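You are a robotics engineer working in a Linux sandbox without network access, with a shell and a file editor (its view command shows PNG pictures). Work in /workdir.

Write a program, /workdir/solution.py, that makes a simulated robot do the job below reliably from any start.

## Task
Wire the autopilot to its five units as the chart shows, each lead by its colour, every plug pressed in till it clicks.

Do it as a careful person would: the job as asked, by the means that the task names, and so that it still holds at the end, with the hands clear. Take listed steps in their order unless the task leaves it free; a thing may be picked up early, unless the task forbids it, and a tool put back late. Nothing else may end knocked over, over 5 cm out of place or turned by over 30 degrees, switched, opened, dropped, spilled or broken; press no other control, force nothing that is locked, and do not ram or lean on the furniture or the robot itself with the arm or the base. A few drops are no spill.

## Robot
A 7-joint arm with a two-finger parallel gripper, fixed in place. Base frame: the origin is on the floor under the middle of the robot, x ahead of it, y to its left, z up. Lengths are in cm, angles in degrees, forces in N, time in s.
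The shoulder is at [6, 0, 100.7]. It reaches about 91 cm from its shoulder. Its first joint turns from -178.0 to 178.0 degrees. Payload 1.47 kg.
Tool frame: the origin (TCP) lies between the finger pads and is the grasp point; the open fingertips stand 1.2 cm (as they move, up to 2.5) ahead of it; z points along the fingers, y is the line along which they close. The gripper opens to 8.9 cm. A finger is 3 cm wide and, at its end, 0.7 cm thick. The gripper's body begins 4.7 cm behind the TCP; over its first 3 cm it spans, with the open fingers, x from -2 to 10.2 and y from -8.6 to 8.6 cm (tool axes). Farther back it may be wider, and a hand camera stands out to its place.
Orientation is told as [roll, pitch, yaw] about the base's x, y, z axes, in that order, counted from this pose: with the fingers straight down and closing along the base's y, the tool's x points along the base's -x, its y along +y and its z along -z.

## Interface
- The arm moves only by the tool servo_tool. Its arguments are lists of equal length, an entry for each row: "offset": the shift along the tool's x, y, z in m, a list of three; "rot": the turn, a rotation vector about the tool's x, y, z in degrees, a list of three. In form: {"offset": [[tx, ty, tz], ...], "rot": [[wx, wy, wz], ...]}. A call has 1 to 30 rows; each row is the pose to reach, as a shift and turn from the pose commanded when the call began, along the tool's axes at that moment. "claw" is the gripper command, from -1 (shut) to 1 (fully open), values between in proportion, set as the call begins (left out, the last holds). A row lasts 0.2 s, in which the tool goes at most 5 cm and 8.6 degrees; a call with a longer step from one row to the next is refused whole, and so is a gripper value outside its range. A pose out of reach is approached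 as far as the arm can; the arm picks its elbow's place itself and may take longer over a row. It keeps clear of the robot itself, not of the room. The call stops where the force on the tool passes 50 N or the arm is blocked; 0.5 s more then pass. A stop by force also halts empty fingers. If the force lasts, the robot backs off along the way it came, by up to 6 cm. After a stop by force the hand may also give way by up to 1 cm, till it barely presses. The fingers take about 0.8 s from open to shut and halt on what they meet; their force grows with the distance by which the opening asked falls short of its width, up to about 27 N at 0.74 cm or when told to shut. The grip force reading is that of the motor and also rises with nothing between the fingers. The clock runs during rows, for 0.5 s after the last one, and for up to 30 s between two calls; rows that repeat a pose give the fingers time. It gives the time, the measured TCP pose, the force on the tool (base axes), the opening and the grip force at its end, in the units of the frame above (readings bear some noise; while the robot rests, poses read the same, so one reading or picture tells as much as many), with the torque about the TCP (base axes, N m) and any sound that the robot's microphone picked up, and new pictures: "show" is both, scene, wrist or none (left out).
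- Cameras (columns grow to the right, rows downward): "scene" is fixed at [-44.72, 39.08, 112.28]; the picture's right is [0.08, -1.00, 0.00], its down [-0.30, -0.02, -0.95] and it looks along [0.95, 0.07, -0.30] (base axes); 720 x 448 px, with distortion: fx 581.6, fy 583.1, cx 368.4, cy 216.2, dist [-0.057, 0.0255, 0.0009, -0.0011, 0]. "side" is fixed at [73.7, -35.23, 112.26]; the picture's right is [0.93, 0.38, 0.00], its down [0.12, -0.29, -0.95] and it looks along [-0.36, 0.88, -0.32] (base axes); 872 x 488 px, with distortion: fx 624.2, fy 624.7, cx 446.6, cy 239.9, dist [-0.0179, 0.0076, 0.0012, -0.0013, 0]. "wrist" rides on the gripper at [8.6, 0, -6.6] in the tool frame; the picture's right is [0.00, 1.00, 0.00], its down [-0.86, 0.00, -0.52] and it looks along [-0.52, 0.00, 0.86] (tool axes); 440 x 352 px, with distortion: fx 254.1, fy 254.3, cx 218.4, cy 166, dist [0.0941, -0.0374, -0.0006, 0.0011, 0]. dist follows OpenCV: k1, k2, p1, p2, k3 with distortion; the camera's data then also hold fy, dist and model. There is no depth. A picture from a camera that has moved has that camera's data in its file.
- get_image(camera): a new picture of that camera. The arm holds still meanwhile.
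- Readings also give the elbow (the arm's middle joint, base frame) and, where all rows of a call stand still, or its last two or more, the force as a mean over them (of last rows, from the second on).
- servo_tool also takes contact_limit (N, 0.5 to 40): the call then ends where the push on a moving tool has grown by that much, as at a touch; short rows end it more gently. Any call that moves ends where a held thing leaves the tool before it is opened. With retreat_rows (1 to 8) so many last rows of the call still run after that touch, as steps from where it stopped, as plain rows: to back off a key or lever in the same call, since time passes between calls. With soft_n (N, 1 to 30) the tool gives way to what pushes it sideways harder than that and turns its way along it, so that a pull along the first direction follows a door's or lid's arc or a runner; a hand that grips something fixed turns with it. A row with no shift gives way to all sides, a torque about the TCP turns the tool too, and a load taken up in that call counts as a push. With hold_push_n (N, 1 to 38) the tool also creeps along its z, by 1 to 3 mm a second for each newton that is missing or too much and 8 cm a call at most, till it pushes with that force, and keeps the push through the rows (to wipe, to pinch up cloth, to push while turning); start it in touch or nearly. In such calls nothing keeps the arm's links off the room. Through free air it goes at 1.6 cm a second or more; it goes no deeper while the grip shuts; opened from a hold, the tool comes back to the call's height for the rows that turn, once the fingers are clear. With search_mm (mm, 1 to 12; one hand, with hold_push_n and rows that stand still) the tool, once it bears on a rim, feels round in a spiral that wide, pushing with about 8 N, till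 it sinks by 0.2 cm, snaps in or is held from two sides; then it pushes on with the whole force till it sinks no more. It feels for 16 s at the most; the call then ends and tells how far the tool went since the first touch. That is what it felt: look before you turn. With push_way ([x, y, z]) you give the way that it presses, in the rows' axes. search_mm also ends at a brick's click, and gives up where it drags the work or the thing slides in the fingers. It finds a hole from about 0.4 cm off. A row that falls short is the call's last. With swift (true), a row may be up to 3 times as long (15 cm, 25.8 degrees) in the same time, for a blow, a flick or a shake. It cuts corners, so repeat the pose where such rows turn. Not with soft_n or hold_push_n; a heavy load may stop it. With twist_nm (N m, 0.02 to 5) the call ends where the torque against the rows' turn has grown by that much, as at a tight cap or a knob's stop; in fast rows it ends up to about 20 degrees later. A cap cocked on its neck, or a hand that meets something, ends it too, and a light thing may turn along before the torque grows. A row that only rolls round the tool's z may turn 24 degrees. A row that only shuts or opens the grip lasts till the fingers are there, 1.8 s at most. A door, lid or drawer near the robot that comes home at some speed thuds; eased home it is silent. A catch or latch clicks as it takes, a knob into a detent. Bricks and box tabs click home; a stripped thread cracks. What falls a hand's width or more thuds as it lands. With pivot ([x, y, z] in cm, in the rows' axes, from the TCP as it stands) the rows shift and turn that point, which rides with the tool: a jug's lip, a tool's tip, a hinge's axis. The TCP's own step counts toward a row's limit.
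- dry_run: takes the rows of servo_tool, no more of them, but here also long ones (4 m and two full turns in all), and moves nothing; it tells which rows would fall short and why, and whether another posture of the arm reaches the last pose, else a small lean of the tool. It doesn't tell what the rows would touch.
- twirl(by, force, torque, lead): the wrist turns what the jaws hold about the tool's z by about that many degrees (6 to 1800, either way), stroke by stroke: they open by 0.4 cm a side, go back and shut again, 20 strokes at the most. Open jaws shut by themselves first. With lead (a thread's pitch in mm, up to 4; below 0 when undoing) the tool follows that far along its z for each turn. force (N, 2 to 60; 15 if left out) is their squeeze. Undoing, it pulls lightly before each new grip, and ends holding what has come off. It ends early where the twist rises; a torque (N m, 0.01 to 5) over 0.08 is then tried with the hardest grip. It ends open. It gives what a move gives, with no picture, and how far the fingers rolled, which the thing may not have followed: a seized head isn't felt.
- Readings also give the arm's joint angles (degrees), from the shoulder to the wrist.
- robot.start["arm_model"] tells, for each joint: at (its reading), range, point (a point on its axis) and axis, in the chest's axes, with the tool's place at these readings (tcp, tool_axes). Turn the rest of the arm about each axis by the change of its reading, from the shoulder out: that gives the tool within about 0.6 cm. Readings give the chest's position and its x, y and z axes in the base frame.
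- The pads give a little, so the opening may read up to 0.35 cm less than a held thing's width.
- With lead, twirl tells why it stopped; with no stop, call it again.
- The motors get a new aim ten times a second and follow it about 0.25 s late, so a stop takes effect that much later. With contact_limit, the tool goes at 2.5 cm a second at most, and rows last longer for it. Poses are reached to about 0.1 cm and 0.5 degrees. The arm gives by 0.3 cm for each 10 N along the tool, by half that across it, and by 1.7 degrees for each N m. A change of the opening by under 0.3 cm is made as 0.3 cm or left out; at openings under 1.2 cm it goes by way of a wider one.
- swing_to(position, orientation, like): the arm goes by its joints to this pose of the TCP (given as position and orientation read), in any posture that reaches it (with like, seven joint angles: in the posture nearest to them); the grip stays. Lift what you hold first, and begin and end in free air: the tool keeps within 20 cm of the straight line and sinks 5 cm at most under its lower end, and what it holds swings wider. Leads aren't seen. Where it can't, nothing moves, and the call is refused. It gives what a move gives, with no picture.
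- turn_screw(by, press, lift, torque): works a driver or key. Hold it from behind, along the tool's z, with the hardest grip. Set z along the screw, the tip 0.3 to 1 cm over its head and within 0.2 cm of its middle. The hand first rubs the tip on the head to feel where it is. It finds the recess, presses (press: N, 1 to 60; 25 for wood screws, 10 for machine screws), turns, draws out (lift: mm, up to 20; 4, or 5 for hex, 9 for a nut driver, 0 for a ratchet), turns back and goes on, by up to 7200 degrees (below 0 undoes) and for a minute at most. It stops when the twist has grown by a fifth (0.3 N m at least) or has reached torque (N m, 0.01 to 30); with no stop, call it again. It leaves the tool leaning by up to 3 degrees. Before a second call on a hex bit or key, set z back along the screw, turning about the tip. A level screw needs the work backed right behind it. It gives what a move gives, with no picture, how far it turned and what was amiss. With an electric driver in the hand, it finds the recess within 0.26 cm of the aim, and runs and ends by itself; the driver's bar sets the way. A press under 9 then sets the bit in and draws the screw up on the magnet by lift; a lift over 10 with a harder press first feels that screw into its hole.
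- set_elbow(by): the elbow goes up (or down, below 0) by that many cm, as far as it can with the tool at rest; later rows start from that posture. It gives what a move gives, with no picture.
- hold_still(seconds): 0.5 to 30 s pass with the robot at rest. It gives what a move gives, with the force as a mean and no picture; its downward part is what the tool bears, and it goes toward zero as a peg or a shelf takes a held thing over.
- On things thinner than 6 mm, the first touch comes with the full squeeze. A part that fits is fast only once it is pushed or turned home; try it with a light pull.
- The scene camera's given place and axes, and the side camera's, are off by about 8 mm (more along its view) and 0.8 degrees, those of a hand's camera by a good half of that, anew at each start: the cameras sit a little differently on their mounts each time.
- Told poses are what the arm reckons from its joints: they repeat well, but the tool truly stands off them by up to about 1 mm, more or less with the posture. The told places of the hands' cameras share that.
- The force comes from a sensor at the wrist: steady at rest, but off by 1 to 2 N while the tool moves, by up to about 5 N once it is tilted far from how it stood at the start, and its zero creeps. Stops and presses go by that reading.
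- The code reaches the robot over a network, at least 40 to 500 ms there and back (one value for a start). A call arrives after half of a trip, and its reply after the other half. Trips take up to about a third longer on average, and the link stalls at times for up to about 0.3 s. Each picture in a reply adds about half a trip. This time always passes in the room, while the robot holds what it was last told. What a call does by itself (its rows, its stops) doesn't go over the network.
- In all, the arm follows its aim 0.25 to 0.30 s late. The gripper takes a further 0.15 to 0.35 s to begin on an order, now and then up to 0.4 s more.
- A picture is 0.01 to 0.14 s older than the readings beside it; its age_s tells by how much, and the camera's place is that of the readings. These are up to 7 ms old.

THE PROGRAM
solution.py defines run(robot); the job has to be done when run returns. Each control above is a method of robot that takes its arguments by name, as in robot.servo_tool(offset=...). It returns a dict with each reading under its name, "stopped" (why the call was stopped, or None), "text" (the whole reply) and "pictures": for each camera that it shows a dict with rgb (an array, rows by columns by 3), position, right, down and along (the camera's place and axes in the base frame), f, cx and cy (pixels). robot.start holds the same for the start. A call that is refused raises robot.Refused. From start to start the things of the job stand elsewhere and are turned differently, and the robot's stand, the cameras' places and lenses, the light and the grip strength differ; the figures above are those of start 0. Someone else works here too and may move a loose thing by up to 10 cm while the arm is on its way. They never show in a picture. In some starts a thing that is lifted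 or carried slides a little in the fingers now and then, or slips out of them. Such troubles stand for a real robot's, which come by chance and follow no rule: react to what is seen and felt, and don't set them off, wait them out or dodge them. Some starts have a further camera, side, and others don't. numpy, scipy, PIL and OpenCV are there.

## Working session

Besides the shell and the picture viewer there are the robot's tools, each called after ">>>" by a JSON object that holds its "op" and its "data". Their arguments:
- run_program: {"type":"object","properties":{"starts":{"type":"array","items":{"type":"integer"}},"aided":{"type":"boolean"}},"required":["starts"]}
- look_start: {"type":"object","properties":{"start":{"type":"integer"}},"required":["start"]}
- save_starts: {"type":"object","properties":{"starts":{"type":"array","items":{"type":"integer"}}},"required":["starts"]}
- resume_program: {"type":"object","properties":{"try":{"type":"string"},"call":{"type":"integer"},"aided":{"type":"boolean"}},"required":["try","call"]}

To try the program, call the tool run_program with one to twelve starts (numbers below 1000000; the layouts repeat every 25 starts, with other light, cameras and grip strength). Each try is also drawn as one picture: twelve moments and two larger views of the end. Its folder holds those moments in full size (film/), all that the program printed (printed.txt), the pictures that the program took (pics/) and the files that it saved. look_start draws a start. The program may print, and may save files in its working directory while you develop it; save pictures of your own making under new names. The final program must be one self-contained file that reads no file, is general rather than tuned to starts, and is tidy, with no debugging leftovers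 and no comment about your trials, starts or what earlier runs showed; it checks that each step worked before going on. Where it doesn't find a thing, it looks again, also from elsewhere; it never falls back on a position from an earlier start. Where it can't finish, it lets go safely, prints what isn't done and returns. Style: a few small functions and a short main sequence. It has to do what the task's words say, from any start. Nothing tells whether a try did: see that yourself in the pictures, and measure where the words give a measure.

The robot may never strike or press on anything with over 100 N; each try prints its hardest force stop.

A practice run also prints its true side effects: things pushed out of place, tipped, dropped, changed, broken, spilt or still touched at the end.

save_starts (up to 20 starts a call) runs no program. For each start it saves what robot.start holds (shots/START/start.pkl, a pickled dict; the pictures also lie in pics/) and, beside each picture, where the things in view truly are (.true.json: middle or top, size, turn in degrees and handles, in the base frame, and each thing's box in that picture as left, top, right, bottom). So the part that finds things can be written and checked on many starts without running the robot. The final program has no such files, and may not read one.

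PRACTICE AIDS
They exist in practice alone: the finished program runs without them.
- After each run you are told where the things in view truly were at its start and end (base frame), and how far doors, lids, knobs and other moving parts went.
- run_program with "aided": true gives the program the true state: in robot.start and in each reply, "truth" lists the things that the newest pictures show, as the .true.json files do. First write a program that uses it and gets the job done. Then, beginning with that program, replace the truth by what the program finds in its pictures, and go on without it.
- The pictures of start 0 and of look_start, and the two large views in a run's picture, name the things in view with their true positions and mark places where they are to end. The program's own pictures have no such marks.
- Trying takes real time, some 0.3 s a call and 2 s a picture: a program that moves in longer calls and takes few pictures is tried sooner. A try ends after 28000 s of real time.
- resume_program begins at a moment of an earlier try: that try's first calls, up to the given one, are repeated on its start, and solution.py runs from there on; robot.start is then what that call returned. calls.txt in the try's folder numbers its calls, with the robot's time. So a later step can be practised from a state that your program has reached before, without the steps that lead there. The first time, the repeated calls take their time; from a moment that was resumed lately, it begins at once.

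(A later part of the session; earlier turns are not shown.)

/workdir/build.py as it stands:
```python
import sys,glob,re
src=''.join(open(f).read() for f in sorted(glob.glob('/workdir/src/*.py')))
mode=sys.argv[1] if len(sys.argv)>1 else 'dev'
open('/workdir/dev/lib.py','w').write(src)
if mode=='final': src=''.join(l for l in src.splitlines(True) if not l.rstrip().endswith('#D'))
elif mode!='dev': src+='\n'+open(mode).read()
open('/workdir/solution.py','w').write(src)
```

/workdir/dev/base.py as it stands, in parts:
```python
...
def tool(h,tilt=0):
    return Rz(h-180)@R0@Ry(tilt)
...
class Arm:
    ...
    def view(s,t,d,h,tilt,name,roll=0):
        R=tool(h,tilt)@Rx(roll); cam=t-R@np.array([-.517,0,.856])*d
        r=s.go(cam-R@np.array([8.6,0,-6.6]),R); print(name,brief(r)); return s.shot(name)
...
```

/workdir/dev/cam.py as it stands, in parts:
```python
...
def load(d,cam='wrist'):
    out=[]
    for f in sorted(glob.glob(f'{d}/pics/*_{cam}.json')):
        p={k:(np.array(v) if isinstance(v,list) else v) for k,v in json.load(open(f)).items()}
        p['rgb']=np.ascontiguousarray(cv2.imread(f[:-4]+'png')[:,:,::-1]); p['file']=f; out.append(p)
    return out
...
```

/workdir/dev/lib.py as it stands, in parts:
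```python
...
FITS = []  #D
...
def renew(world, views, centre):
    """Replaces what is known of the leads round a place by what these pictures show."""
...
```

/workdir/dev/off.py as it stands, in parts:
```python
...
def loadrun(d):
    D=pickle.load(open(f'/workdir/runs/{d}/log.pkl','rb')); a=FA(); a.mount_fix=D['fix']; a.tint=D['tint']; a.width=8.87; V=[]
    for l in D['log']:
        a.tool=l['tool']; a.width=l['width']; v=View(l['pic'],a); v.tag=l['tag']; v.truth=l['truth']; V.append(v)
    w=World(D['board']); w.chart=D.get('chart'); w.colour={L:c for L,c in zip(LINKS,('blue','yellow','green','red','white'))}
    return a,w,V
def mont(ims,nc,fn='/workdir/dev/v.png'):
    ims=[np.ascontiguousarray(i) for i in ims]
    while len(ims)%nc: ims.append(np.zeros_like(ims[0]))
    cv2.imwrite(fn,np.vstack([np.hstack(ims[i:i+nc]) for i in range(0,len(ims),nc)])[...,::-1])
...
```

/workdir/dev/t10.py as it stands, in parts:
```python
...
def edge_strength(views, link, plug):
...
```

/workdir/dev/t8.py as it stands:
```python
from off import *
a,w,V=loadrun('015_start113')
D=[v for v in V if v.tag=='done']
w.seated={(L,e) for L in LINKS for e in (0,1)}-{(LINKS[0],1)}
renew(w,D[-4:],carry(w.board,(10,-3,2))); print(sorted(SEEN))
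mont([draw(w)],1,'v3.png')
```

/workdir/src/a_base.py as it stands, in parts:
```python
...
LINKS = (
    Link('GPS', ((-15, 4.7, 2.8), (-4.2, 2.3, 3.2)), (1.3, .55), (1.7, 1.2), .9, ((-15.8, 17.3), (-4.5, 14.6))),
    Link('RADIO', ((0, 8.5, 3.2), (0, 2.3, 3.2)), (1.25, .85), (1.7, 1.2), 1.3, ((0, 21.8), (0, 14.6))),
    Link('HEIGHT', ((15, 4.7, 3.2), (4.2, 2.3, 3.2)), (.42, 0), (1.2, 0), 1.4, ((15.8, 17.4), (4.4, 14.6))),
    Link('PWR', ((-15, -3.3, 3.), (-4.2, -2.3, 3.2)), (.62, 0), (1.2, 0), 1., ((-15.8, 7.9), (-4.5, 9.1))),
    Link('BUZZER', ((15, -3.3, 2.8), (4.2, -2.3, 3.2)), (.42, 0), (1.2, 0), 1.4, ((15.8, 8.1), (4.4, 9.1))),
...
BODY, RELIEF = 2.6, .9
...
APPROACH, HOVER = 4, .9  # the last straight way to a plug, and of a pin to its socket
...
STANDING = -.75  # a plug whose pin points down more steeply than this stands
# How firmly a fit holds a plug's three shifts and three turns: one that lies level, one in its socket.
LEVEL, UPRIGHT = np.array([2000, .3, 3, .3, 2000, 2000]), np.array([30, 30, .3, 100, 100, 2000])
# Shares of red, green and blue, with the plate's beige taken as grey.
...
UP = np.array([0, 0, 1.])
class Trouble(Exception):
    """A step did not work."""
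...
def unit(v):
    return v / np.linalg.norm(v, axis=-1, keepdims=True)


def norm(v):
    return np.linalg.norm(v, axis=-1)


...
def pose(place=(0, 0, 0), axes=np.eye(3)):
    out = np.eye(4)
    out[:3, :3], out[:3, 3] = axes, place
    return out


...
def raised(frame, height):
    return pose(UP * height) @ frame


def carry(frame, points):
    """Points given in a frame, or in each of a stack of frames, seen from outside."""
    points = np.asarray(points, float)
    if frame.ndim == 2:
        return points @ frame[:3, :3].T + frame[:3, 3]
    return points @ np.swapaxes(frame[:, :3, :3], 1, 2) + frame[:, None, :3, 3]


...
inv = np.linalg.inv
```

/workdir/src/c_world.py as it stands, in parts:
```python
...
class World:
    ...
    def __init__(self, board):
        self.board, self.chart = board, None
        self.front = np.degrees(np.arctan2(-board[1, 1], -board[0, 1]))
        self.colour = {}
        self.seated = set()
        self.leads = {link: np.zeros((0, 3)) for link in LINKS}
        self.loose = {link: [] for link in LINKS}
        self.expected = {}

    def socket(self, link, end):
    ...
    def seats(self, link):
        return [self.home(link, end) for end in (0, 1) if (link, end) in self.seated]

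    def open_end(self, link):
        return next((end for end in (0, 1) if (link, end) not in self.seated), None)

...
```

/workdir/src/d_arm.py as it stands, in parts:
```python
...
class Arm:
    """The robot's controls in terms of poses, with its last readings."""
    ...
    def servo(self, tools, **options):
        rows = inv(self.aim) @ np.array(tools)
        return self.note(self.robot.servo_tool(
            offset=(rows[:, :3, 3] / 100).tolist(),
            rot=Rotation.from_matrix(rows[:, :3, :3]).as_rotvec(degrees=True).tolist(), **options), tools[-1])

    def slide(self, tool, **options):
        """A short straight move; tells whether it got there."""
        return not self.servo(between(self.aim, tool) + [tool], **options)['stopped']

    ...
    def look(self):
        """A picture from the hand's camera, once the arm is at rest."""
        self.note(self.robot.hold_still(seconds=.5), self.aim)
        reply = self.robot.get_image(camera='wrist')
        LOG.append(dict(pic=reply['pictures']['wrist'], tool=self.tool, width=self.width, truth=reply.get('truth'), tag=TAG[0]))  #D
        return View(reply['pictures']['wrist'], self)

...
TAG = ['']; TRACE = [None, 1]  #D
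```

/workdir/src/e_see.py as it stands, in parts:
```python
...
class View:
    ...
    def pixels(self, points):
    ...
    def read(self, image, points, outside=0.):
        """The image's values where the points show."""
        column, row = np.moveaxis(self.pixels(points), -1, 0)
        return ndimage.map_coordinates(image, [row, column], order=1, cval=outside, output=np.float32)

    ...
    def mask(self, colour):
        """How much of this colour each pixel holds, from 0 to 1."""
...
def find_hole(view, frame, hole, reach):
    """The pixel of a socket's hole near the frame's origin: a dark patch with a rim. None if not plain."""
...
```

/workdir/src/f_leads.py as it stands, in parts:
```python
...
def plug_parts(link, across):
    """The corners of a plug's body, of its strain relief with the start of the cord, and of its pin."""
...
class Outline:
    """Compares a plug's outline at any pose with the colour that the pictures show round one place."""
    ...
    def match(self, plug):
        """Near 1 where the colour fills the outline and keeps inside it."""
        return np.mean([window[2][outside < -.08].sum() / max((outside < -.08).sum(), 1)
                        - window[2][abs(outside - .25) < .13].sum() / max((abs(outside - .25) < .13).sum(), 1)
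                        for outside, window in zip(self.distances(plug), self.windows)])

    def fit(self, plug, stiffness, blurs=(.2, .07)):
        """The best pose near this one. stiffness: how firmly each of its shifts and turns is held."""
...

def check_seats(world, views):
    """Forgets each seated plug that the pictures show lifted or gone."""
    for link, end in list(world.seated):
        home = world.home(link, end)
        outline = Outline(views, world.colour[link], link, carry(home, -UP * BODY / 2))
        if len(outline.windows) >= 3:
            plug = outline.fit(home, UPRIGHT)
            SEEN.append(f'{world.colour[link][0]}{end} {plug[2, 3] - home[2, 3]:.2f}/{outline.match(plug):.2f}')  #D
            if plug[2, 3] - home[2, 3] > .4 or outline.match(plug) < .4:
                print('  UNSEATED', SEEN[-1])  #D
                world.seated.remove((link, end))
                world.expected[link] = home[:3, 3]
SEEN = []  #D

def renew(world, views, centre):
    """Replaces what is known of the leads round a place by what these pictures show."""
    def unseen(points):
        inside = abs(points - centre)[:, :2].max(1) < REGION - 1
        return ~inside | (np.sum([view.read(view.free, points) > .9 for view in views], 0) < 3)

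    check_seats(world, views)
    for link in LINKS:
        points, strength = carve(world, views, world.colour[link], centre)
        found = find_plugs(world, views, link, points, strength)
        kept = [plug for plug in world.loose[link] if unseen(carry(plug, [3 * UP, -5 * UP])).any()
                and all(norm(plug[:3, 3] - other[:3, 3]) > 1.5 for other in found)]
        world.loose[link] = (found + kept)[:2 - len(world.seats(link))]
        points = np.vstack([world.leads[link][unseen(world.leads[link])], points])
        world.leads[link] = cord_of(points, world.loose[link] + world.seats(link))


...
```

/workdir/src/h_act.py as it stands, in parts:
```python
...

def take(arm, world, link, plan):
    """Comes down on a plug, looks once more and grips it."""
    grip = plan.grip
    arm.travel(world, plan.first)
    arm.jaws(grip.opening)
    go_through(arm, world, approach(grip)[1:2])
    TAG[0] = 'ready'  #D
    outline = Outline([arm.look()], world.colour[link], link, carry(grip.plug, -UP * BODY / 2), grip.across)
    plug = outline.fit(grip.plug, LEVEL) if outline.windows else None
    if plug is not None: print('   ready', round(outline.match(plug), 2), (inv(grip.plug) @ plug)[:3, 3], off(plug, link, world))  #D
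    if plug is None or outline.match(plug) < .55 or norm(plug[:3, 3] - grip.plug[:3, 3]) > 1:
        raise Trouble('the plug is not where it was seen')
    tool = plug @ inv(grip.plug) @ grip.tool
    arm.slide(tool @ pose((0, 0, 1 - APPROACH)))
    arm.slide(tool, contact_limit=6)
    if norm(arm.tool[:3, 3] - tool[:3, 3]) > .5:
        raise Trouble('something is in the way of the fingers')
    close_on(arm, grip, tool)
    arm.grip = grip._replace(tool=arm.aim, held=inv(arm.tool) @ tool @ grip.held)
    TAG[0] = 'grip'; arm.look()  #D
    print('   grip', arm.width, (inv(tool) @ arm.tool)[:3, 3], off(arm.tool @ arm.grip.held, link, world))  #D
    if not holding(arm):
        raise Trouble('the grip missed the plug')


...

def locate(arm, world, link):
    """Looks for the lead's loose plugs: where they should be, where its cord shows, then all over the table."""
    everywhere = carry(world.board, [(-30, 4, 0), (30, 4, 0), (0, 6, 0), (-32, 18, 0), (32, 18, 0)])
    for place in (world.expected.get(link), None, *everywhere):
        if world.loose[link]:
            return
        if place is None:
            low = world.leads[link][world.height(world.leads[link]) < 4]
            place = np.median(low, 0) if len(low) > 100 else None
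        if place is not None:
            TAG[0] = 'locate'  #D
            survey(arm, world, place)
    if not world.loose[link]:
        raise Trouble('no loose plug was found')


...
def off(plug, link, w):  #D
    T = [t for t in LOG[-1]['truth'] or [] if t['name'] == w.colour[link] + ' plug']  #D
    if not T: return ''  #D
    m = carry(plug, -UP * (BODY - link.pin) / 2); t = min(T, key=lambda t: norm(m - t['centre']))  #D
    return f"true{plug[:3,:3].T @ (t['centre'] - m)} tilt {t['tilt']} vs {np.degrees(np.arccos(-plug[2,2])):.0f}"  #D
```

```bash
cd /workdir; python3 - <<'E'
p='src/f_leads.py'; s=open(p).read()
a=s.index('def check_seats('); b=s.index('SEEN = []')
s=s[:a]+'''def edge_strength(view, link, plug):
    """How sharply the picture changes across the outline of a plug's body at this pose."""
    corners = cv2.convexHull(np.float32(view.pixels(carry(plug, plug_parts(link, link.body[0])[0]))))[:, 0]
    sides = np.roll(corners, -1, 0) - corners
    places, normals = corners + np.linspace(.05, .95, 10)[:, None, None] * sides, unit(sides[:, ::-1] * (1, -1))
    inner, outer = (cv2.remap(view.rgb, np.float32(places + step * normals), None, cv2.INTER_LINEAR) / 255
                    for step in (-.9, .9))
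    return np.average(np.sqrt(norm(inner - outer) / (norm(inner + outer) + .12)).mean(0), weights=norm(sides))


def check_seats(world, views):
    """Takes back each seated plug whose socket the pictures show open, or that they show lifted."""
    lifts = np.arange(-.3, 1.3, .1)
    for link, end in list(world.seated):
        home, socket = world.home(link, end), world.board @ pose(link.sockets[end])
        clear = [view for view in views if view.read(view.free, carry(home, [0 * UP, -4 * UP])).min() > .99]
        if len(clear) < 3:
            continue
        holes = sum(find_hole(view, socket, link.hole, .3) is not None for view in clear)
        edges = [np.mean([edge_strength(view, link, raised(home, lift)) for view in clear]) for lift in lifts]
        lift, there = lifts[np.argmax(edges)], max(edges) > .23
        SEEN.append(f'{world.colour[link][0]}{end} {holes}/{lift:.1f}/{max(edges):.2f}')  #D
        if (lift > .25 if there else holes > 0):
            print('  UNSEATED', SEEN[-1])  #D
            world.seated.remove((link, end))
            world.expected[link], world.standing[link] = home[:3, 3], [raised(home, lift + .1)] * int(there)
'''+s[b:]
s=s.replace('''        world.loose[link] = (found + kept)[:2 - len(world.seats(link))]''','''        world.loose[link] = (found + kept)[:2 - len(world.seats(link))]''')
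open(p,'w').write(s)
p='src/a_base.py'; s=open(p).read()
s=s.replace('''# How firmly a fit holds a plug's three shifts and three turns: one that lies level, one in its socket.
LEVEL, UPRIGHT = np.array([2000, .3, 3, .3, 2000, 2000]), np.array([30, 30, .3, 100, 100, 2000])''','''LEVEL = np.array([2000, .3, 3, .3, 2000, 2000])  # how firmly a fit holds a level plug's shifts and turns''')
open(p,'w').write(s)
p='src/c_world.py'; s=open(p).read()
s=s.replace("        self.expected = {}\n","        self.expected, self.standing = {}, {}\n")
open(p,'w').write(s)
p='src/h_act.py'; s=open(p).read()
s=s.replace('''    locate(arm, world, link)
    end = world.open_end(link)''','''    world.loose[link] = world.standing.pop(link, None) or world.loose[link]
    locate(arm, world, link)
    end = world.open_end(link)''')
a=s.index("    TAG[0] = 'ready'"); b=s.index("    arm.slide(tool @ pose((0, 0, 1 - APPROACH)))")
s=s[:a]+"    tool = grip.tool if grip.plug[2, 2] < STANDING else aim_again(arm, world, link, grip)\n"+s[b:]
s=s.replace('''def take(arm''','''def aim_again(arm, world, link, grip):
    """Looks at the plug from close by and returns the tool's pose for its grip, set right."""
    TAG[0] = 'ready'  #D
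    outline = Outline([arm.look()], world.colour[link], link, carry(grip.plug, -UP * BODY / 2), grip.across)
    plug = outline.fit(grip.plug, LEVEL) if outline.windows else None
    if plug is not None: print('   ready', round(outline.match(plug), 2), (inv(grip.plug) @ plug)[:3, 3], off(plug, link, world))  #D
    if plug is None or outline.match(plug) < .55 or norm(plug[:3, 3] - grip.plug[:3, 3]) > 1:
        raise Trouble('the plug is not where it was seen')
    return plug @ inv(grip.plug) @ grip.tool


def take(arm''')
open(p,'w').write(s)
E
python3 build.py; cd dev; python3 t8.py
```

```text
['g0 0/-0.1/0.38', 'g1 0/-0.1/0.42', 'r1 0/-0.1/0.35', 'w0 0/-0.1/0.42', 'w1 0/-0.1/0.34', 'y0 0/0.0/0.38', 'y1 0/-0.1/0.28']
```

>>> {"op": "run_program", "data": {"starts": [113,107], "aided": true}}

```text
start 113: the program ran to its end; ended at 1321 s after 688 calls; force stops 0; side effects: none; picture: runs/016_start113/film.png
truly, at the start (base frame, cm): red lead middle [8.0, 38.8, 73.3]; red plug middle [14.2, 32.2, 73.6], turned -123.0 degrees; red plug middle [16.6, 35.9, 73.6], turned -123.0 degrees; blue lead middle [16.3, 45.4, 73.3]; blue plug middle [22.1, 38.5, 73.6], turned -126.0 degrees; blue plug middle [24.6, 42.1, 73.6], turned -126.0 degrees; yellow lead middle [21.1, 54.3, 73.3]; yellow plug middle [26.4, 46.8, 73.6], turned -130.0 degrees; yellow plug middle [29.3, 50.2, 73.6], turned -130.0 degrees; green lead middle [67.4, -1.3, 73.3]; green plug middle [58.8, 2.0, 73.6], turned 56.0 degrees; green plug middle [61.3, 5.6, 73.6], turned 56.0 degrees; white lead middle [57.8, -5.6, 73.3]; white plug middle [50.2, -0.3, 73.6], turned 42.0 degrees; white plug middle [53.5, 2.6, 73.6], turned 42.0 degrees; wiring chart middle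 [56.3, 37.2, 87.5], turned -51.0 degrees
truly, at the end (base frame, cm): red lead middle [29.8, 22.5, 79.6]; red plug middle [33.9, 21.3, 77.1], turned 83.0 degrees; red plug middle [25.5, 28.4, 76.8], turned 61.0 degrees; blue lead middle [37.3, 30.7, 81.1]; blue plug middle [37.1, 24.7, 77.1], turned 135.0 degrees; blue plug middle [31.2, 34.0, 76.7], turned 135.0 degrees; yellow lead middle [42.9, 26.5, 81.7]; yellow plug middle [40.2, 21.7, 77.0], turned 135.0 degrees; yellow plug middle [44.4, 26.2, 77.0], turned 135.0 degrees; green lead middle [48.9, 18.8, 82.8]; green plug middle [43.1, 18.7, 76.8], turned -127.0 degrees; green plug middle [52.4, 12.8, 76.8], turned 172.0 degrees; white lead middle [45.6, 13.5, 81.6]; white plug middle [39.8, 15.5, 76.8], turned -173.0 degrees; white plug middle [46.7, 7.1, 76.4], turned 156.0 degrees; wiring chart middle [56.3, 37.2, 87.5], turned -51.0 degrees
 [-15.  -3.   5.] [([-26.0, -6.0, 1.0], 88), ([-15.0, -3.0, 6.0], 1)]
   hover 1.2 true[ 0.01 -0.05  0.04] tilt 1 vs 0
   press {'search_mm': 4} snap [ 0.13 -0.   -0.09] 5.1 [-1.64, -1.06, 9.97] [-0.1, 0.11, -0.99] stopped in row 8: it sank and bears again, or is h
red 1 plan c24 g2 a14A b1 w1.2 at[-27  -6] dip0 roll-0 move none t 1037.7 n 91
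   ready 0.92 [-0.   -0.05 -0.19] true[-0.03  0.07  0.21] tilt 87 vs 90
   grip 1.13 [-0.   -0.01 -0.01] true[-0.03 -0.    0.3 ] tilt 88 vs 90
   hover 1.13 true[-0.05  0.08  0.21] tilt 2 vs 0
   press {'search_mm': 4} snap [-0.01  0.02  0.24] 4.2 [0.97, -5.85, 12.0] [0.03, -0.12, -0.91] stopped in row 8: the arm was blocked (hand on som
   seats b0 0/0.0/0.42 b1 0/0.0/0.43 g1 0/-0.1/0.41 r0 0/0.0/0.40 r1 0/0.1/0.37 y0 0/0.2/0.34 y1 0/0.2/0.28
white 0 plan c5 g2 a14A b-1 w1.2 at[22 -2] dip0 roll-0 rest[33 -2] move none t 1126.8 n 98
   ready 0.93 [ 0.   -0.01  0.04] true[-0.03  0.1   0.05] tilt 90 vs 90
   grip 1.2 [-0.02  0.06  0.03] true[-0.03 -0.04  0.04] tilt 90 vs 90
      trace [22. -2. 13.] [([22.0, -6.0, 1.0], 71), ([23.0, -2.0, 13.0], 90)]
      trace [26. -4. 18.] [([23.0, -5.0, 1.0], 59), ([26.0, -4.0, 18.0], 70)]
      trace [30. -5. 23.] [([27.0, -3.0, 4.0], 21), ([30.0, -4.0, 23.0], 17)]
      trace [31. -5. 24.] [([29.0, -4.0, 5.0], 17), ([31.0, -5.0, 25.0], 2)]
      trace [31. -5. 19.] [([30.0, -2.0, 2.0], 19), ([31.0, -5.0, 20.0], 2)]
      trace [15. -3. 11.] [([28.0, -2.0, 1.0], 66), ([15.0, -3.0, 11.0], 2)]
      trace [15. -3.  5.] [([28.0, -2.0, 1.0], 80), ([15.0, -3.0, 6.0], 2)]
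   hover 1.2 true[-0.01 -0.04  0.1 ] tilt 2 vs 0
   press {'search_mm': 4} snap [-0.    0.22 -0.08] 9.3 [0.18, -5.07, 16.33] [-0.05, -0.09, -1.48] stopped in row 8: it sank and bears again, or is h
white 1 plan c8 g2 a14A b1 w1.2 at[28 -2] dip0 roll0 move none t 1213.0 n 105
   ready 0.85 [-0.   -0.04  0.04] true[-0.03  0.11 -0.06] tilt 90 vs 90
   grip 1.13 [ 0.01 -0.07 -0.04] true[-0.03  0.11 -0.06] tilt 90 vs 90
   hover 1.13 true[-0.07  0.08 -0.08] tilt 0 vs 0
   press {'search_mm': 4} snap [ 0.08  0.12 -0.16] 5.2 [1.07, -4.94, 13.24] [-0.02, -0.03, -1.25] stopped in row 8: it sank and bears again, or is h
   seats b1 0/-0.1/0.41 g0 0/-0.1/0.38 g1 0/-0.1/0.41 r1 0/-0.1/0.36 w0 0/-0.1/0.43 w1 0/0.0/0.34 y0 0/0.2/0.36 y1 0/0.1/0.25
   seats b0 0/0.0/0.42 b1 0/-0.1/0.42 g0 0/0.0/0.39 g1 0/-0.1/0.42 r0 0/-0.1/0.40 r1 0/0.0/0.35 w0 0/-0.1/0.35 w1 0/-0.2/0.32 y0 0/0.1/0.38 y1 0/0.2/0.24
All five leads are wired.
t 1320.6

start 107: the program ran to its end; ended at 1160 s after 683 calls; force stops 0; side effects: none; picture: runs/016_start107/film.png
truly, at the start (base frame, cm): red lead middle [16.3, 44.9, 73.3]; red plug middle [22.5, 38.4, 73.6], turned -123.0 degrees; red plug middle [24.9, 42.1, 73.6], turned -123.0 degrees; blue lead middle [20.3, 56.1, 73.3]; blue plug middle [26.8, 49.9, 73.6], turned -119.0 degrees; blue plug middle [28.9, 53.7, 73.6], turned -119.0 degrees; yellow lead middle [33.6, 64.1, 73.3]; yellow plug middle [35.3, 55.0, 73.6], turned -155.0 degrees; yellow plug middle [39.3, 56.9, 73.6], turned -155.0 degrees; green lead middle [73.2, 3.1, 73.3]; green plug middle [66.4, 9.2, 73.6], turned 35.0 degrees; green plug middle [70.0, 11.7, 73.6], turned 35.0 degrees; white lead middle [64.7, -1.0, 73.3]; white plug middle [57.0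, 4.0, 73.6], turned 43.0 degrees; white plug middle [60.2, 7.0, 73.6], turned 43.0 degrees; wiring chart middle [64.2, 41.4, 87.5], turned -57.0 degrees
truly, at the end (base frame, cm): red lead middle [38.8, 30.6, 79.5]; red plug middle [32.6, 35.4, 76.8], turned 78.0 degrees; red plug middle [40.9, 28.5, 77.0], turned -5.0 degrees; blue lead middle [44.5, 37.0, 80.9]; blue plug middle [44.2, 31.7, 77.1], turned 137.0 degrees; blue plug middle [38.3, 41.1, 76.7], turned 135.0 degrees; yellow lead middle [49.0, 28.8, 80.2]; yellow plug middle [47.2, 28.7, 76.9], turned 136.0 degrees; yellow plug middle [51.6, 33.1, 76.9], turned 134.0 degrees; green lead middle [56.7, 25.6, 81.2]; green plug middle [50.2, 25.8, 76.8], turned -130.0 degrees; green plug middle [59.5, 19.9, 76.8], turned 161.0 degrees; white lead middle [52.6, 20.6, 81.5]; white plug middle [46.9, 22.5, 76.8], turned -170.0 degrees; white plug middle [53.8, 14.2, 76.4], turned 146.0 degrees; wiring chart middle [64.2, 41.4, 87.5], turned -57.0 degrees
-0.1   0.19] tilt 1 vs 0
   press {'search_mm': 4} snap [ 0.21 -0.07 -0.24] 8.4 [-1.24, 1.79, 15.47] [-0.06, 0.09, -1.55] stopped in row 8: it sank and bears again, or is h
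red 1 plan c8 g2 a14A b-1 w1.2 at[-31   5] dip-0 roll-0 move none t 887.9 n 92
   ready 0.93 [-0.   -0.02 -0.18] true[ 0.01 -0.06  0.32] tilt 90 vs 90
   grip 1.12 [ 0.03 -0.02 -0.02] true[ 0.   -0.06  0.32] tilt 90 vs 90
   hover 1.12 true[-0.05  0.06  0.14] tilt 1 vs 0
   press {'search_mm': 4} None [ 0.03 -0.01  0.36] 0.7 [2.69, 0.56, 8.72] [0.06, 0.0, -0.54] None
   press {} snap [ 0.01  0.08 -0.25] 1.5 [3.1, 0.24, 22.58] None None
   seats b0 0/0.0/0.40 b1 0/0.0/0.41 g1 0/-0.1/0.39 r0 0/-0.1/0.38 r1 0/-0.3/0.35 y0 0/-0.1/0.34 y1 0/0.0/0.30
white 0 plan c5 g2 a14A b-1 w1.2 at[24 -4] dip-0 roll-0 rest[33 -2] move none t 985.6 n 99
   ready 0.95 [0.   0.03 0.09] true[0.01 0.03 0.13] tilt 90 vs 90
   grip 1.19 [ 0.03 -0.01  0.02] true[0.01 0.03 0.13] tilt 90 vs 90
      trace [24. -4. 13.] [([24.0, -9.0, 1.0], 71), ([25.0, -4.0, 13.0], 90)]
      trace [27. -5. 18.] [([25.0, -8.0, 1.0], 58), ([27.0, -5.0, 18.0], 69)]
      trace [31. -5. 23.] [([29.0, -5.0, 5.0], 21), ([31.0, -5.0, 24.0], 8)]
      trace [31. -5. 24.] [([32.0, -2.0, 5.0], 8), ([31.0, -4.0, 25.0], 1)]
      trace [31. -5. 19.] [([32.0, -1.0, 2.0], 14), ([31.0, -4.0, 20.0], 1)]
      trace [17. -3. 12.] [([31.0, -1.0, 1.0], 64), ([17.0, -3.0, 12.0], 1)]
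      trace [15. -3.  9.] [([30.0, -1.0, 1.0], 71), ([15.0, -3.0, 10.0], 1)]
      trace [15. -3.  5.] [([30.0, -1.0, 1.0], 87), ([15.0, -3.0, 6.0], 1)]
   hover 1.12 true[-0.03  0.05 -0.  ] tilt 1 vs 0
   press {'search_mm': 4} snap [ 0.1   0.28 -0.27] 9.1 [0.54, -0.73, 15.46] [0.02, -0.04, -1.61] stopped in row 8: it sank and bears again, or is h
white 1 plan c7 g2 a14A b1 w1.2 at[31 -1] dip0 roll0 move none t 1066.4 n 106
   ready 0.85 [-0.    0.05 -0.03] true[ 0.01 -0.03 -0.1 ] tilt 90 vs 90
   grip 1.12 [ 0.01  0.05 -0.  ] true[ 0.01 -0.03 -0.1 ] tilt 90 vs 90
   hover 1.12 true[-0.05  0.05 -0.09] tilt 1 vs 0
   press {'search_mm': 4} snap [ 0.03  0.28 -0.3 ] 9.4 [0.94, -0.87, 15.94] [0.0, -0.05, -1.53] stopped in row 8: it sank and bears again, or is h
   seats b1 0/-0.1/0.37 g0 0/-0.1/0.36 g1 0/-0.2/0.38 r1 0/-0.1/0.33 w0 0/-0.2/0.41 w1 0/0.0/0.30 y0 0/-0.1/0.36 y1 0/0.0/0.25
   seats b0 0/0.0/0.39 b1 0/-0.1/0.38 g0 0/0.0/0.39 g1 0/-0.1/0.39 r0 0/-0.2/0.38 r1 0/-0.3/0.34 w0 0/-0.1/0.36 w1 0/-0.2/0.31 y0 0/-0.1/0.35 y1 0/-0.1/0.25
All five leads are wired.
t 1159.8
```

```bash
cd /workdir; grep -v -e trace -e seats runs/016_start113/printed.txt | cut -c1-150 | head -32; grep -A9 -e '^yellow 0' -e '^blue 0' runs/016_start113/printed.txt runs/016_start107/printed.txt -h | grep -e trace -e plan | cut -c1-130; grep -h -e plan -e TROUBLE -e HEARD -e jam -e rise -e refused runs/016_start107/printed.txt | cut -c1-170
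```

```text
board 8 0.08 [131.27 128.58 107.82] [38.5  20.06 73.03]
yellow 0 plan c18 g3 a60B b1 w1.7 at[-27  15] dip-0 roll0 rest[-23  15] move none t 93.5 n 18
   ready 0.97 [-0.    0.04 -0.11] true[-0.03 -0.06  0.1 ] tilt 90 vs 90
   grip 1.73 [0.   0.01 0.06] true[-0.03  0.02  0.17] tilt 90 vs 90
   hover 1.73 true[-0.    0.04  0.13] tilt 0 vs 0
   press {'search_mm': 4} snap [0.04 0.06 0.03] 2.9 [-1.25, -2.41, 11.62] [-0.04, -0.04, -1.05] stopped in row 8: it sank and bears again, or is h
yellow 1 plan none move c8 g2 a20B b-1 w1.2 at[-13  15] dip-0 roll-0 rest[-23  15] t 190.7 n 25
   ready 0.96 [-0.    0.01  0.06] true[ 0.02 -0.03  0.03] tilt 90 vs 90
   grip 1.2 [0.03 0.04 0.03] true[ 0.02 -0.02  0.01] tilt 91 vs 90
yellow 1 plan c5 g0 a45B b1 w1.2 at[-18  14] dip38 roll1 move none t 250.6 n 31
   ready 0.79 [-0.   -0.01  0.09] true[-0.68  0.03 -1.65] tilt 90 vs 52
   grip 1.2 [-0.01  0.03  0.03] true[-0.6   0.04 -1.71] tilt 90 vs 52
   hover 1.2 true[-0.68  0.06 -1.7 ] tilt 142 vs 0
   press {'search_mm': 4} None [ 0.1   0.18 -0.14] 1.1 [-1.11, -2.01, 10.11] [0.18, 0.12, -0.26] None
   press {} None [ 0.11  0.25 -0.24] 1.3 [-5.74, -3.01, 25.72] None None
   press {} None [ 0.34  0.31 -0.65] 1.0 [-3.59, -0.97, 27.11] None None
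   hover 1.2 true[-1.27  0.03 -2.57] tilt 140 vs 0
   press {'search_mm': 9} None [ 0.88 -0.48 -0.67] 0.6 [-1.13, -2.32, 9.04] [0.98, -0.56, 0.0] None
   press {} None [ 0.86 -0.69 -0.66] 0.8 [-5.23, -2.74, 26.58] None None
   press {} None [ 0.95 -0.69 -1.07] 0.5 [-4.61, -2.98, 27.27] None None
  TROUBLE the plug did not click t 359.2
yellow 1 plan c23 g16 a60B b1 w1.7 at[-13  17] dip0 roll0 move none t 433.6 n 43
   ready 0.92 [ 0.   -0.02 -0.01] true[ 0.17  0.03 -0.13] tilt 90 vs 90
   grip 1.73 [-0.04  0.04 -0.04] true[-0.03 -0.07  0.47] tilt 90 vs 90
   hover 1.68 true[-0.03  0.03  0.6 ] tilt 2 vs 0
   press {'search_mm': 4} snap [-0.17 -0.12  0.5 ] 6.1 [-1.47, -0.29, 12.33] [0.05, 0.17, -1.16] stopped in row 8: it sank and bears again, or is h
green 0 plan c5 g2 a14A b-1 w1.2 at[26  6] dip-0 roll-0 rest[33  6] move none t 519.3 n 50
   ready 0.93 [ 0.   -0.09 -0.09] true[-0.03  0.1   0.26] tilt 90 vs 90
   grip 1.2 [ 0.01 -0.02 -0.03] true[-0.03  0.01  0.2 ] tilt 90 vs 90
   hover 1.2 true[0.02 0.12 0.23] tilt 2 vs 0
   press {'search_mm': 4} snap [0.05 0.16 0.13] 6.0 [-0.05, -4.74, 14.58] [0.0, -0.08, -1.31] stopped in row 8: it sank and bears again, or is h
green 1 plan c9 g4 a55B b1 w1.2 at[30  8] dip-0 roll0 move none t 610.6 n 57
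yellow 0 plan c18 g3 a60B b1 w1.7 at[-27  15] dip-0 roll0 rest[-23  15] move none t 93.5 n 18
      trace [-27.  15.  13.] [([-27.0, 10.0, 1.0], 73), ([-28.0, 15.0, 13.0], 90)]
      trace [-24.  14.  17.] [([-26.0, 9.0, 2.0], 39), ([-24.0, 14.0, 17.0], 51)]
      trace [-22.  14.  21.] [([-21.0, 10.0, 2.0], 19), ([-22.0, 13.0, 21.0], 16)]
      trace [-20.  13.  24.] [([-18.0, 14.0, 4.0], 5), ([-20.0, 13.0, 25.0], 0)]
      trace [-20.  13.  19.] [([-17.0, 16.0, 2.0], 19), ([-20.0, 13.0, 20.0], 0)]
      trace [-9. 11. 15.] [([-16.0, 15.0, 1.0], 62), ([-9.0, 11.0, 15.0], 0)]
      trace [ 0.  8. 11.] [([-13.0, 15.0, 1.0], 75), ([0.0, 8.0, 12.0], 0)]
blue 0 plan c11 g1 a60B b1 w1.7 at[-24   6] dip0 roll0 rest[-33   3] move none t 692.3 n 64
      trace [-24.   6.  13.] [([-24.0, 2.0, 1.0], 62), ([-25.0, 6.0, 13.0], 90)]
      trace [-27.   4.  17.] [([-23.0, 0.0, 2.0], 41), ([-27.0, 3.0, 18.0], 44)]
      trace [-27.   3.  19.] [([-22.0, 1.0, 2.0], 22), ([-27.0, 3.0, 20.0], 28)]
      trace [-29.   2.  23.] [([-24.0, 4.0, 4.0], 0), ([-29.0, 2.0, 24.0], 7)]
      trace [-30.   2.  24.] [([-27.0, 5.0, 5.0], 1), ([-30.0, 2.0, 25.0], 2)]
      trace [-30.   2.  19.] [([-27.0, 5.0, 2.0], 11), ([-30.0, 2.0, 20.0], 2)]
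      trace [-21.   3.  14.] [([-26.0, 6.0, 1.0], 60), ([-21.0, 3.0, 15.0], 6)]
blue 0 plan c12 g3 a60B b1 w1.7 at[-30   7] dip-0 roll-0 rest[-33   6] move none t 219.6 n 32
      trace [-30.   7.  13.] [([-29.0, 3.0, 1.0], 64), ([-31.0, 7.0, 13.0], 90)]
      trace [-30.   6.  18.] [([-27.0, 2.0, 2.0], 29), ([-30.0, 5.0, 19.0], 36)]
      trace [-30.   5.  24.] [([-27.0, 7.0, 5.0], 3), ([-30.0, 5.0, 25.0], 0)]
      trace [-30.   5.  19.] [([-27.0, 8.0, 2.0], 12), ([-30.0, 5.0, 20.0], 0)]
      trace [-15.   5.  11.] [([-26.0, 8.0, 1.0], 71), ([-15.0, 5.0, 11.0], 0)]
      trace [-15.   5.   5.] [([-25.0, 8.0, 1.0], 89), ([-15.0, 5.0, 5.0], 0)]
yellow 0 plan none move c3 g1 a-0B b-1 w1.7 at[-26  12] dip-0 roll0 rest[-26   8] t 540.5 n 59
yellow 0 plan c15 g4 a60B b1 w1.7 at[-25  17] dip-0 roll0 rest[-23  15] move none t 605.1 n 65
      trace [-25.  17.  13.] [([-26.0, 7.0, 1.0], 73), ([-25.0, 16.0, 13.0], 90)]
      trace [-23.  15.  17.] [([-24.0, 6.0, 2.0], 28), ([-23.0, 15.0, 17.0], 51)]
      trace [-22.  14.  20.] [([-23.0, 7.0, 2.0], 27), ([-22.0, 14.0, 20.0], 30)]
      trace [-20.  13.  24.] [([-18.0, 13.0, 4.0], 6), ([-20.0, 13.0, 24.0], 1)]
      trace [-20.  13.  19.] [([-17.0, 14.0, 2.0], 23), ([-20.0, 13.0, 20.0], 1)]
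      trace [-7. 10. 14.] [([-15.0, 14.0, 1.0], 71), ([-7.0, 10.0, 14.0], 0)]
      trace [-0.  9. 11.] [([-13.0, 14.0, 1.0], 76), ([-0.0, 8.0, 12.0], 0)]
green 0 plan c6 g2 a14A b-1 w1.2 at[28  6] dip-0 roll-0 rest[33  3] move none t 73.0 n 18
green 1 plan c9 g4 a20A b1 w1.2 at[30  6] dip-0 roll0 move none t 152.1 n 25
blue 0 plan c12 g3 a60B b1 w1.7 at[-30   7] dip-0 roll-0 rest[-33   6] move none t 219.6 n 32
blue 1 plan c20 g9 a35A b-1 w1.7 at[-26   7] dip0 roll-0 move none t 302.3 n 39
  TROUBLE row 1 steps farther than a row can; nothing moved t 364.6
blue 1 plan c21 g8 a43A b-1 w1.7 at[-32   0] dip0 roll0 move none t 414.4 n 46
  TROUBLE the plug sits askew in the fingers t 438.5
blue 1 plan c9 g4 a35A b-1 w1.2 at[-32   0] dip-0 roll-0 move none t 473.4 n 52
yellow 0 plan none move c3 g1 a-0B b-1 w1.7 at[-26  12] dip-0 roll0 rest[-26   8] t 540.5 n 59
yellow 0 plan c15 g4 a60B b1 w1.7 at[-25  17] dip-0 roll0 rest[-23  15] move none t 605.1 n 65
yellow 1 plan none move c11 g5 a-20B b-1 w1.2 at[-13  14] dip-0 roll0 rest[-23  15] t 681.0 n 72
yellow 1 plan c14 g6 a60B b-1 w1.2 at[-21  14] dip-0 roll-0 move none t 735.8 n 78
red 0 plan c17 g7 a14A b-1 w1.2 at[-24  -8] dip0 roll0 rest[-33  -2] move none t 804.8 n 85
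red 1 plan c8 g2 a14A b-1 w1.2 at[-31   5] dip-0 roll-0 move none t 887.9 n 92
white 0 plan c5 g2 a14A b-1 w1.2 at[24 -4] dip-0 roll-0 rest[33 -2] move none t 985.6 n 99
white 1 plan c7 g2 a14A b1 w1.2 at[31 -1] dip0 roll0 move none t 1066.4 n 106
```

View /workdir/runs/016_start107/film.png

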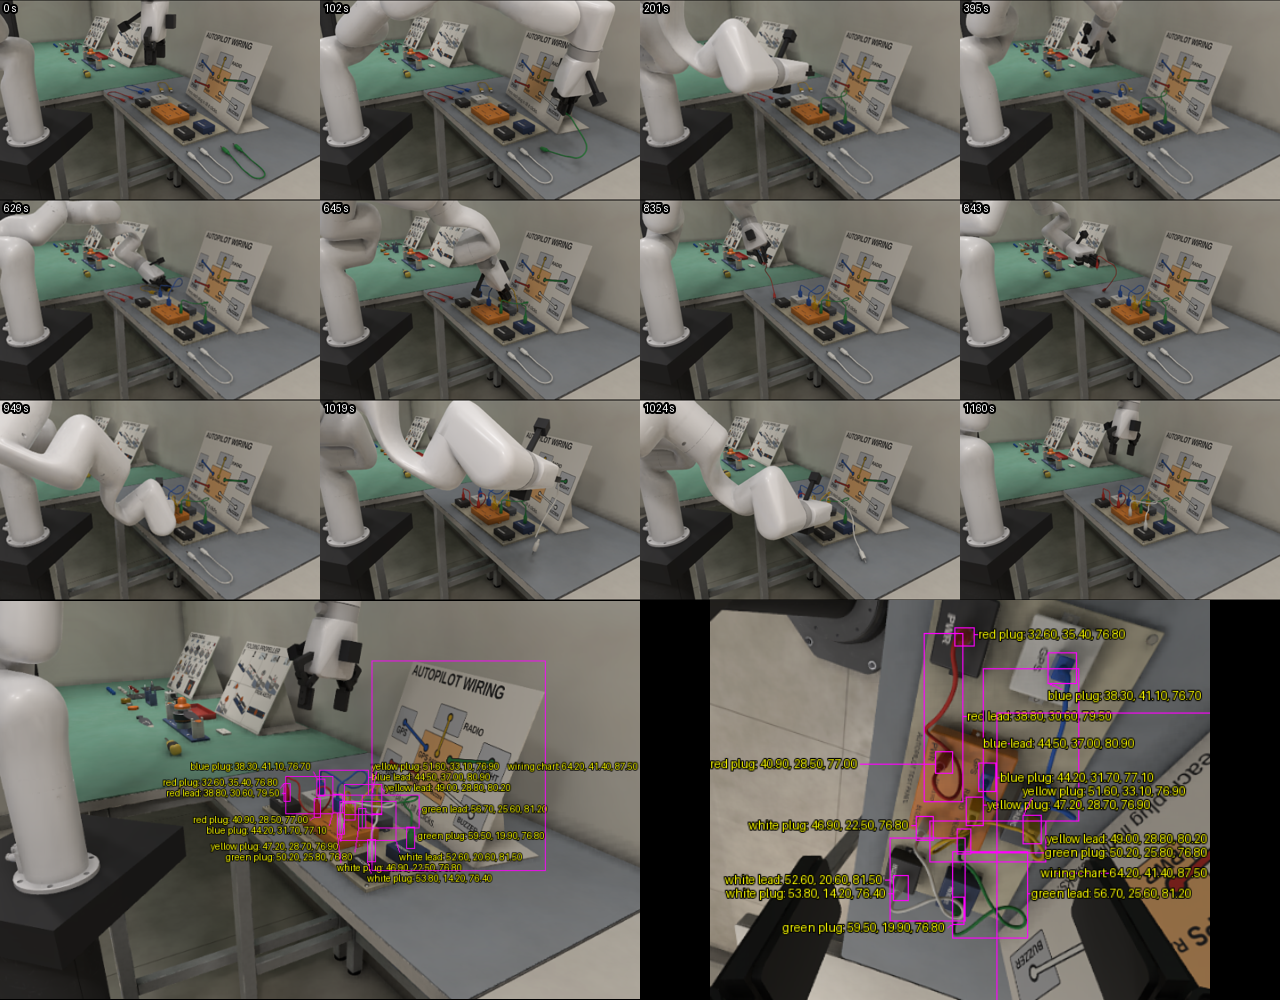

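```bash
cd /workdir; grep -B6 -A3 'row 1 steps' runs/016_start107/printed.txt | cut -c1-170; cd dev; cat >> off.py <<'E'
def restore(w,s):
    w.seated={(LINKS[i],e) for i,e in s['seated']}; w.leads={L:np.float64(p) for L,p in zip(LINKS,s['leads'])}; w.loose={L:list(p) for L,p in zip(LINKS,s['loose'])}
def logof(d): return pickle.load(open(f'/workdir/runs/{d}/log.pkl','rb'))['log']
def tiles(vs,L,colour,plugs,mid,half=35,k=4):
    ims=[]
    for v in vs:
        u=v.pixels(mid).astype(int).clip(0,(439,351))
        for src in (v.rgb,np.repeat(v.mask(colour)[...,None]*255,3,2).astype(np.uint8)):
            im=cv2.resize(np.pad(src,((half,half),(half,half),(0,0)))[u[1]:u[1]+2*half,u[0]:u[0]+2*half],None,fx=k,fy=k,interpolation=cv2.INTER_CUBIC)
            for P,c in zip(plugs,((255,0,255),(0,255,255),(255,128,0))):
                for part in plug_parts(L,L.body[0]):
                    h=cv2.convexHull(np.float32((v.pixels(carry(P,part))-u+half+.5)*k)); cv2.polylines(im,[h.astype(np.int32)],True,c,1)
            ims.append(im)
    return ims
E
cat > t11.py <<'E'
from off import *
import sys
d,n,li=sys.argv[1],int(sys.argv[2]),int(sys.argv[3])
a,w,V=loadrun(d); G=logof(d); g=G[n-1]; restore(w,g['before']); vs=V[n-g['n']:n]; L=LINKS[li]
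renew(w,vs,g['centre'])
for f in FITS:
    if f[0] is L: print(f[2],carry(inv(w.board),f[3][:3,3]),f[3][:3,2])
T=[t for v in vs for t in v.truth if t['name']==w.colour[L]+' plug']; print({(tuple(carry(inv(w.board),t['centre']).round(1).tolist()),t['tilt']) for t in T})
fs=[f[3] for f in FITS if f[0] is L]
mont(tiles(vs,L,w.colour[L],fs,carry(fs[0],-UP*1.3)),4)
E
python3 t11.py 016_start113 31 1
```

```text
   ready 0.91 [ 0.   -0.09  0.27] true[ 0.21  0.01 -0.12] tilt 87 vs 90
   grip 1.71 [-0.06  0.02 -0.  ] true[ 0.12  0.01 -0.12] tilt 84 vs 90
   hover 1.71 true[ 0.13  0.01 -0.31] tilt 5 vs 0
   press {'search_mm': 4} None [0.02 0.16 0.04] 9.3 [0.02, 0.43, 11.71] [-0.22, -0.09, -0.74] stopped in row 8: it sank and bears again, or is h
   press {} None [0.02 0.15 0.05] 9.4 None None None
   press {} None [ 0.01  0.17 -0.06] 11.0 [0.78, -1.78, 14.66] None None
  TROUBLE row 1 steps farther than a row can; nothing moved t 364.6
blue 1 plan c21 g8 a43A b-1 w1.7 at[-32   0] dip0 roll0 move none t 414.4 n 46
   ready 0.65 [ 0.   -0.2   0.25] true[ 0.21  0.1  -0.09] tilt 90 vs 90
   grip 1.19 [-0.05 -0.04 -0.07] true[ 0.31  0.1  -0.09] tilt 90 vs 90
0.7751473643623257 [-17.96  13.9   -0.06] [ 0.5  -0.6  -0.62]
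{((-20.1, 14.0, 0.8), 90), ((-0.0, 8.5, 3.9), 0)}
```

View /workdir/dev/v.png

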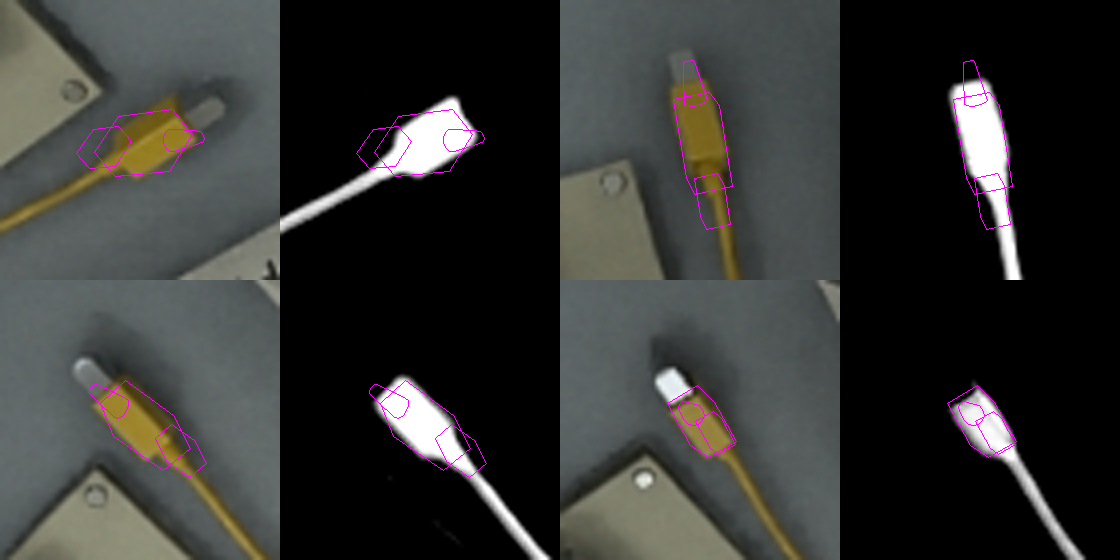

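```bash
cd /workdir; awk '$2>335 && $2<366' runs/016_start107/calls.txt | tr '\n' ';'; cat > dev/e10.py <<'E'
def run(robot):
    arm = Arm(robot); top = arm.tool.copy()
    def say(tag, r):
        d = inv(top) @ arm.tool
        print(tag, r.get('heard'), arm.tool[:3,3]-top[:3,3], Rotation.from_matrix(d[:3,:3]).as_rotvec(degrees=True), r['wrist_force'], r['moment'], r.get('the tool went since the first touch'), r['clock'], str(r['stopped'])[:120])
    for push in (9, 4, 14):
        arm.slide(top); arm.slide(raised(top,-.7))
        r = arm.servo([arm.aim]*2, hold_push_n=push, search_mm=4, push_way=(-arm.aim[2,:3]).tolist()); say(f'search {push}', r)
        arm.aim = arm.tool
        arm.slide(raised(arm.tool, 1.5))
    arm.slide(top); arm.slide(raised(top,-.7))
    for push in (6, 12, 28):
        r = arm.servo([arm.aim]*8, hold_push_n=push, push_way=(-arm.aim[2,:3]).tolist()); say(f'plain {push}', r); arm.aim = arm.tool
E
python3 build.py dev/e10.py
```

```text
216 335.8 s swing_to;217 336.9 s swing_to;218 338.1 s servo_tool;219 339.2 s hold_still;220 339.3 s get_image;221 340.5 s servo_tool;222 355.7 s servo_tool;223 356.6 s servo_tool;224 358.9 s servo_tool;225 359.9 s servo_tool;226 362.2 s servo_tool;227 363.5 s servo_tool;228 364.6 s servo_tool;
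```

>>> {"op": "resume_program", "data": {"try": "016_start107", "call": 220, "aided": true}}

```text
start 107: the program ran to its end; ended at 401 s after 17 calls; force stops 0; side effects: ap blue lead a is still touched; picture: runs/017_start107/film.png
truly, at the start (base frame, cm): red lead middle [16.3, 44.9, 73.3]; red plug middle [22.5, 38.4, 73.6], turned -123.0 degrees; red plug middle [24.9, 42.1, 73.6], turned -123.0 degrees; blue lead middle [20.3, 56.1, 73.3]; blue plug middle [26.8, 49.9, 73.6], turned -119.0 degrees; blue plug middle [28.9, 53.7, 73.6], turned -119.0 degrees; yellow lead middle [33.6, 64.1, 73.3]; yellow plug middle [35.3, 55.0, 73.6], turned -155.0 degrees; yellow plug middle [39.3, 56.9, 73.6], turned -155.0 degrees; green lead middle [73.2, 3.1, 73.3]; green plug middle [66.4, 9.2, 73.6], turned 35.0 degrees; green plug middle [70.0, 11.7, 73.6], turned 35.0 degrees; white lead middle [64.7, -1.0, 73.3]; white plug middle [57.0, 4.0, 73.6], turned 43.0 degrees; white plug middle [60.2, 7.0, 73.6], turned 43.0 degrees; wiring chart middle [64.2, 41.4, 87.5], turned -57.0 degrees
truly, at the end (base frame, cm): red lead middle [16.3, 44.9, 73.3]; red plug middle [22.5, 38.4, 73.6], turned -123.0 degrees; red plug middle [24.9, 42.1, 73.6], turned -123.0 degrees; blue lead middle [44.5, 37.4, 81.1]; blue plug middle [44.1, 31.7, 77.3], turned 135.0 degrees; blue plug middle [38.3, 41.1, 76.7], turned 135.0 degrees; yellow lead middle [33.6, 64.1, 73.3]; yellow plug middle [35.3, 55.0, 73.6], turned -155.0 degrees; yellow plug middle [39.3, 56.9, 73.6], turned -155.0 degrees; green lead middle [56.3, 25.4, 82.4]; green plug middle [50.1, 25.8, 76.8], turned -128.0 degrees; green plug middle [59.5, 19.9, 76.8], turned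 161.0 degrees; white lead middle [64.7, -1.0, 73.3]; white plug middle [57.0, 4.0, 73.6], turned 43.0 degrees; white plug middle [60.2, 7.0, 73.6], turned 43.0 degrees; wiring chart middle [64.2, 41.4, 87.5], turned -57.0 degrees
search 9 None [-0.24  0.16 -1.72] [-1.93  1.22 -0.7 ] [11.4, -6.4, 11.3] [-0.37, -0.23, -0.2] [-0.13, 0.16, -0.35] 359.2 None
search 4 None [ 0.01 -0.05 -1.49] [ 2.67 -0.28 -2.31] [1.3, -0.9, 7.6] [-0.27, 0.12, -0.05] [0.11, -0.05, -0.16] 380.5 None
search 14 None [-0.04 -0.01 -1.84] [ 0.85  2.   -0.5 ] [0.7, 2.1, 2.8] [-0.28, 0.26, -0.07] [0.12, -0.21, -0.54] 390.4 stopped in row 2: it sank and bears again, or is held from two sides; the commanded pose is now the measured one
plain 6 None [ 0.05 -0.03 -1.29] [-0.12  0.1  -0.06] [0.7, 1.7, 3.5] [-0.29, 0.21, -0.03] None 396.7 None
plain 12 None [ 0.03 -0.03 -1.31] [-0.25  0.5  -0.17] [0.1, 0.0, 11.4] [-0.27, 0.1, -0.05] None 398.9 None
plain 28 None [-0.05  0.11 -1.99] [ 0.05  1.   -0.16] [-2.1, -4.2, 28.4] [-0.13, 0.18, -0.04] None 401.2 None
```

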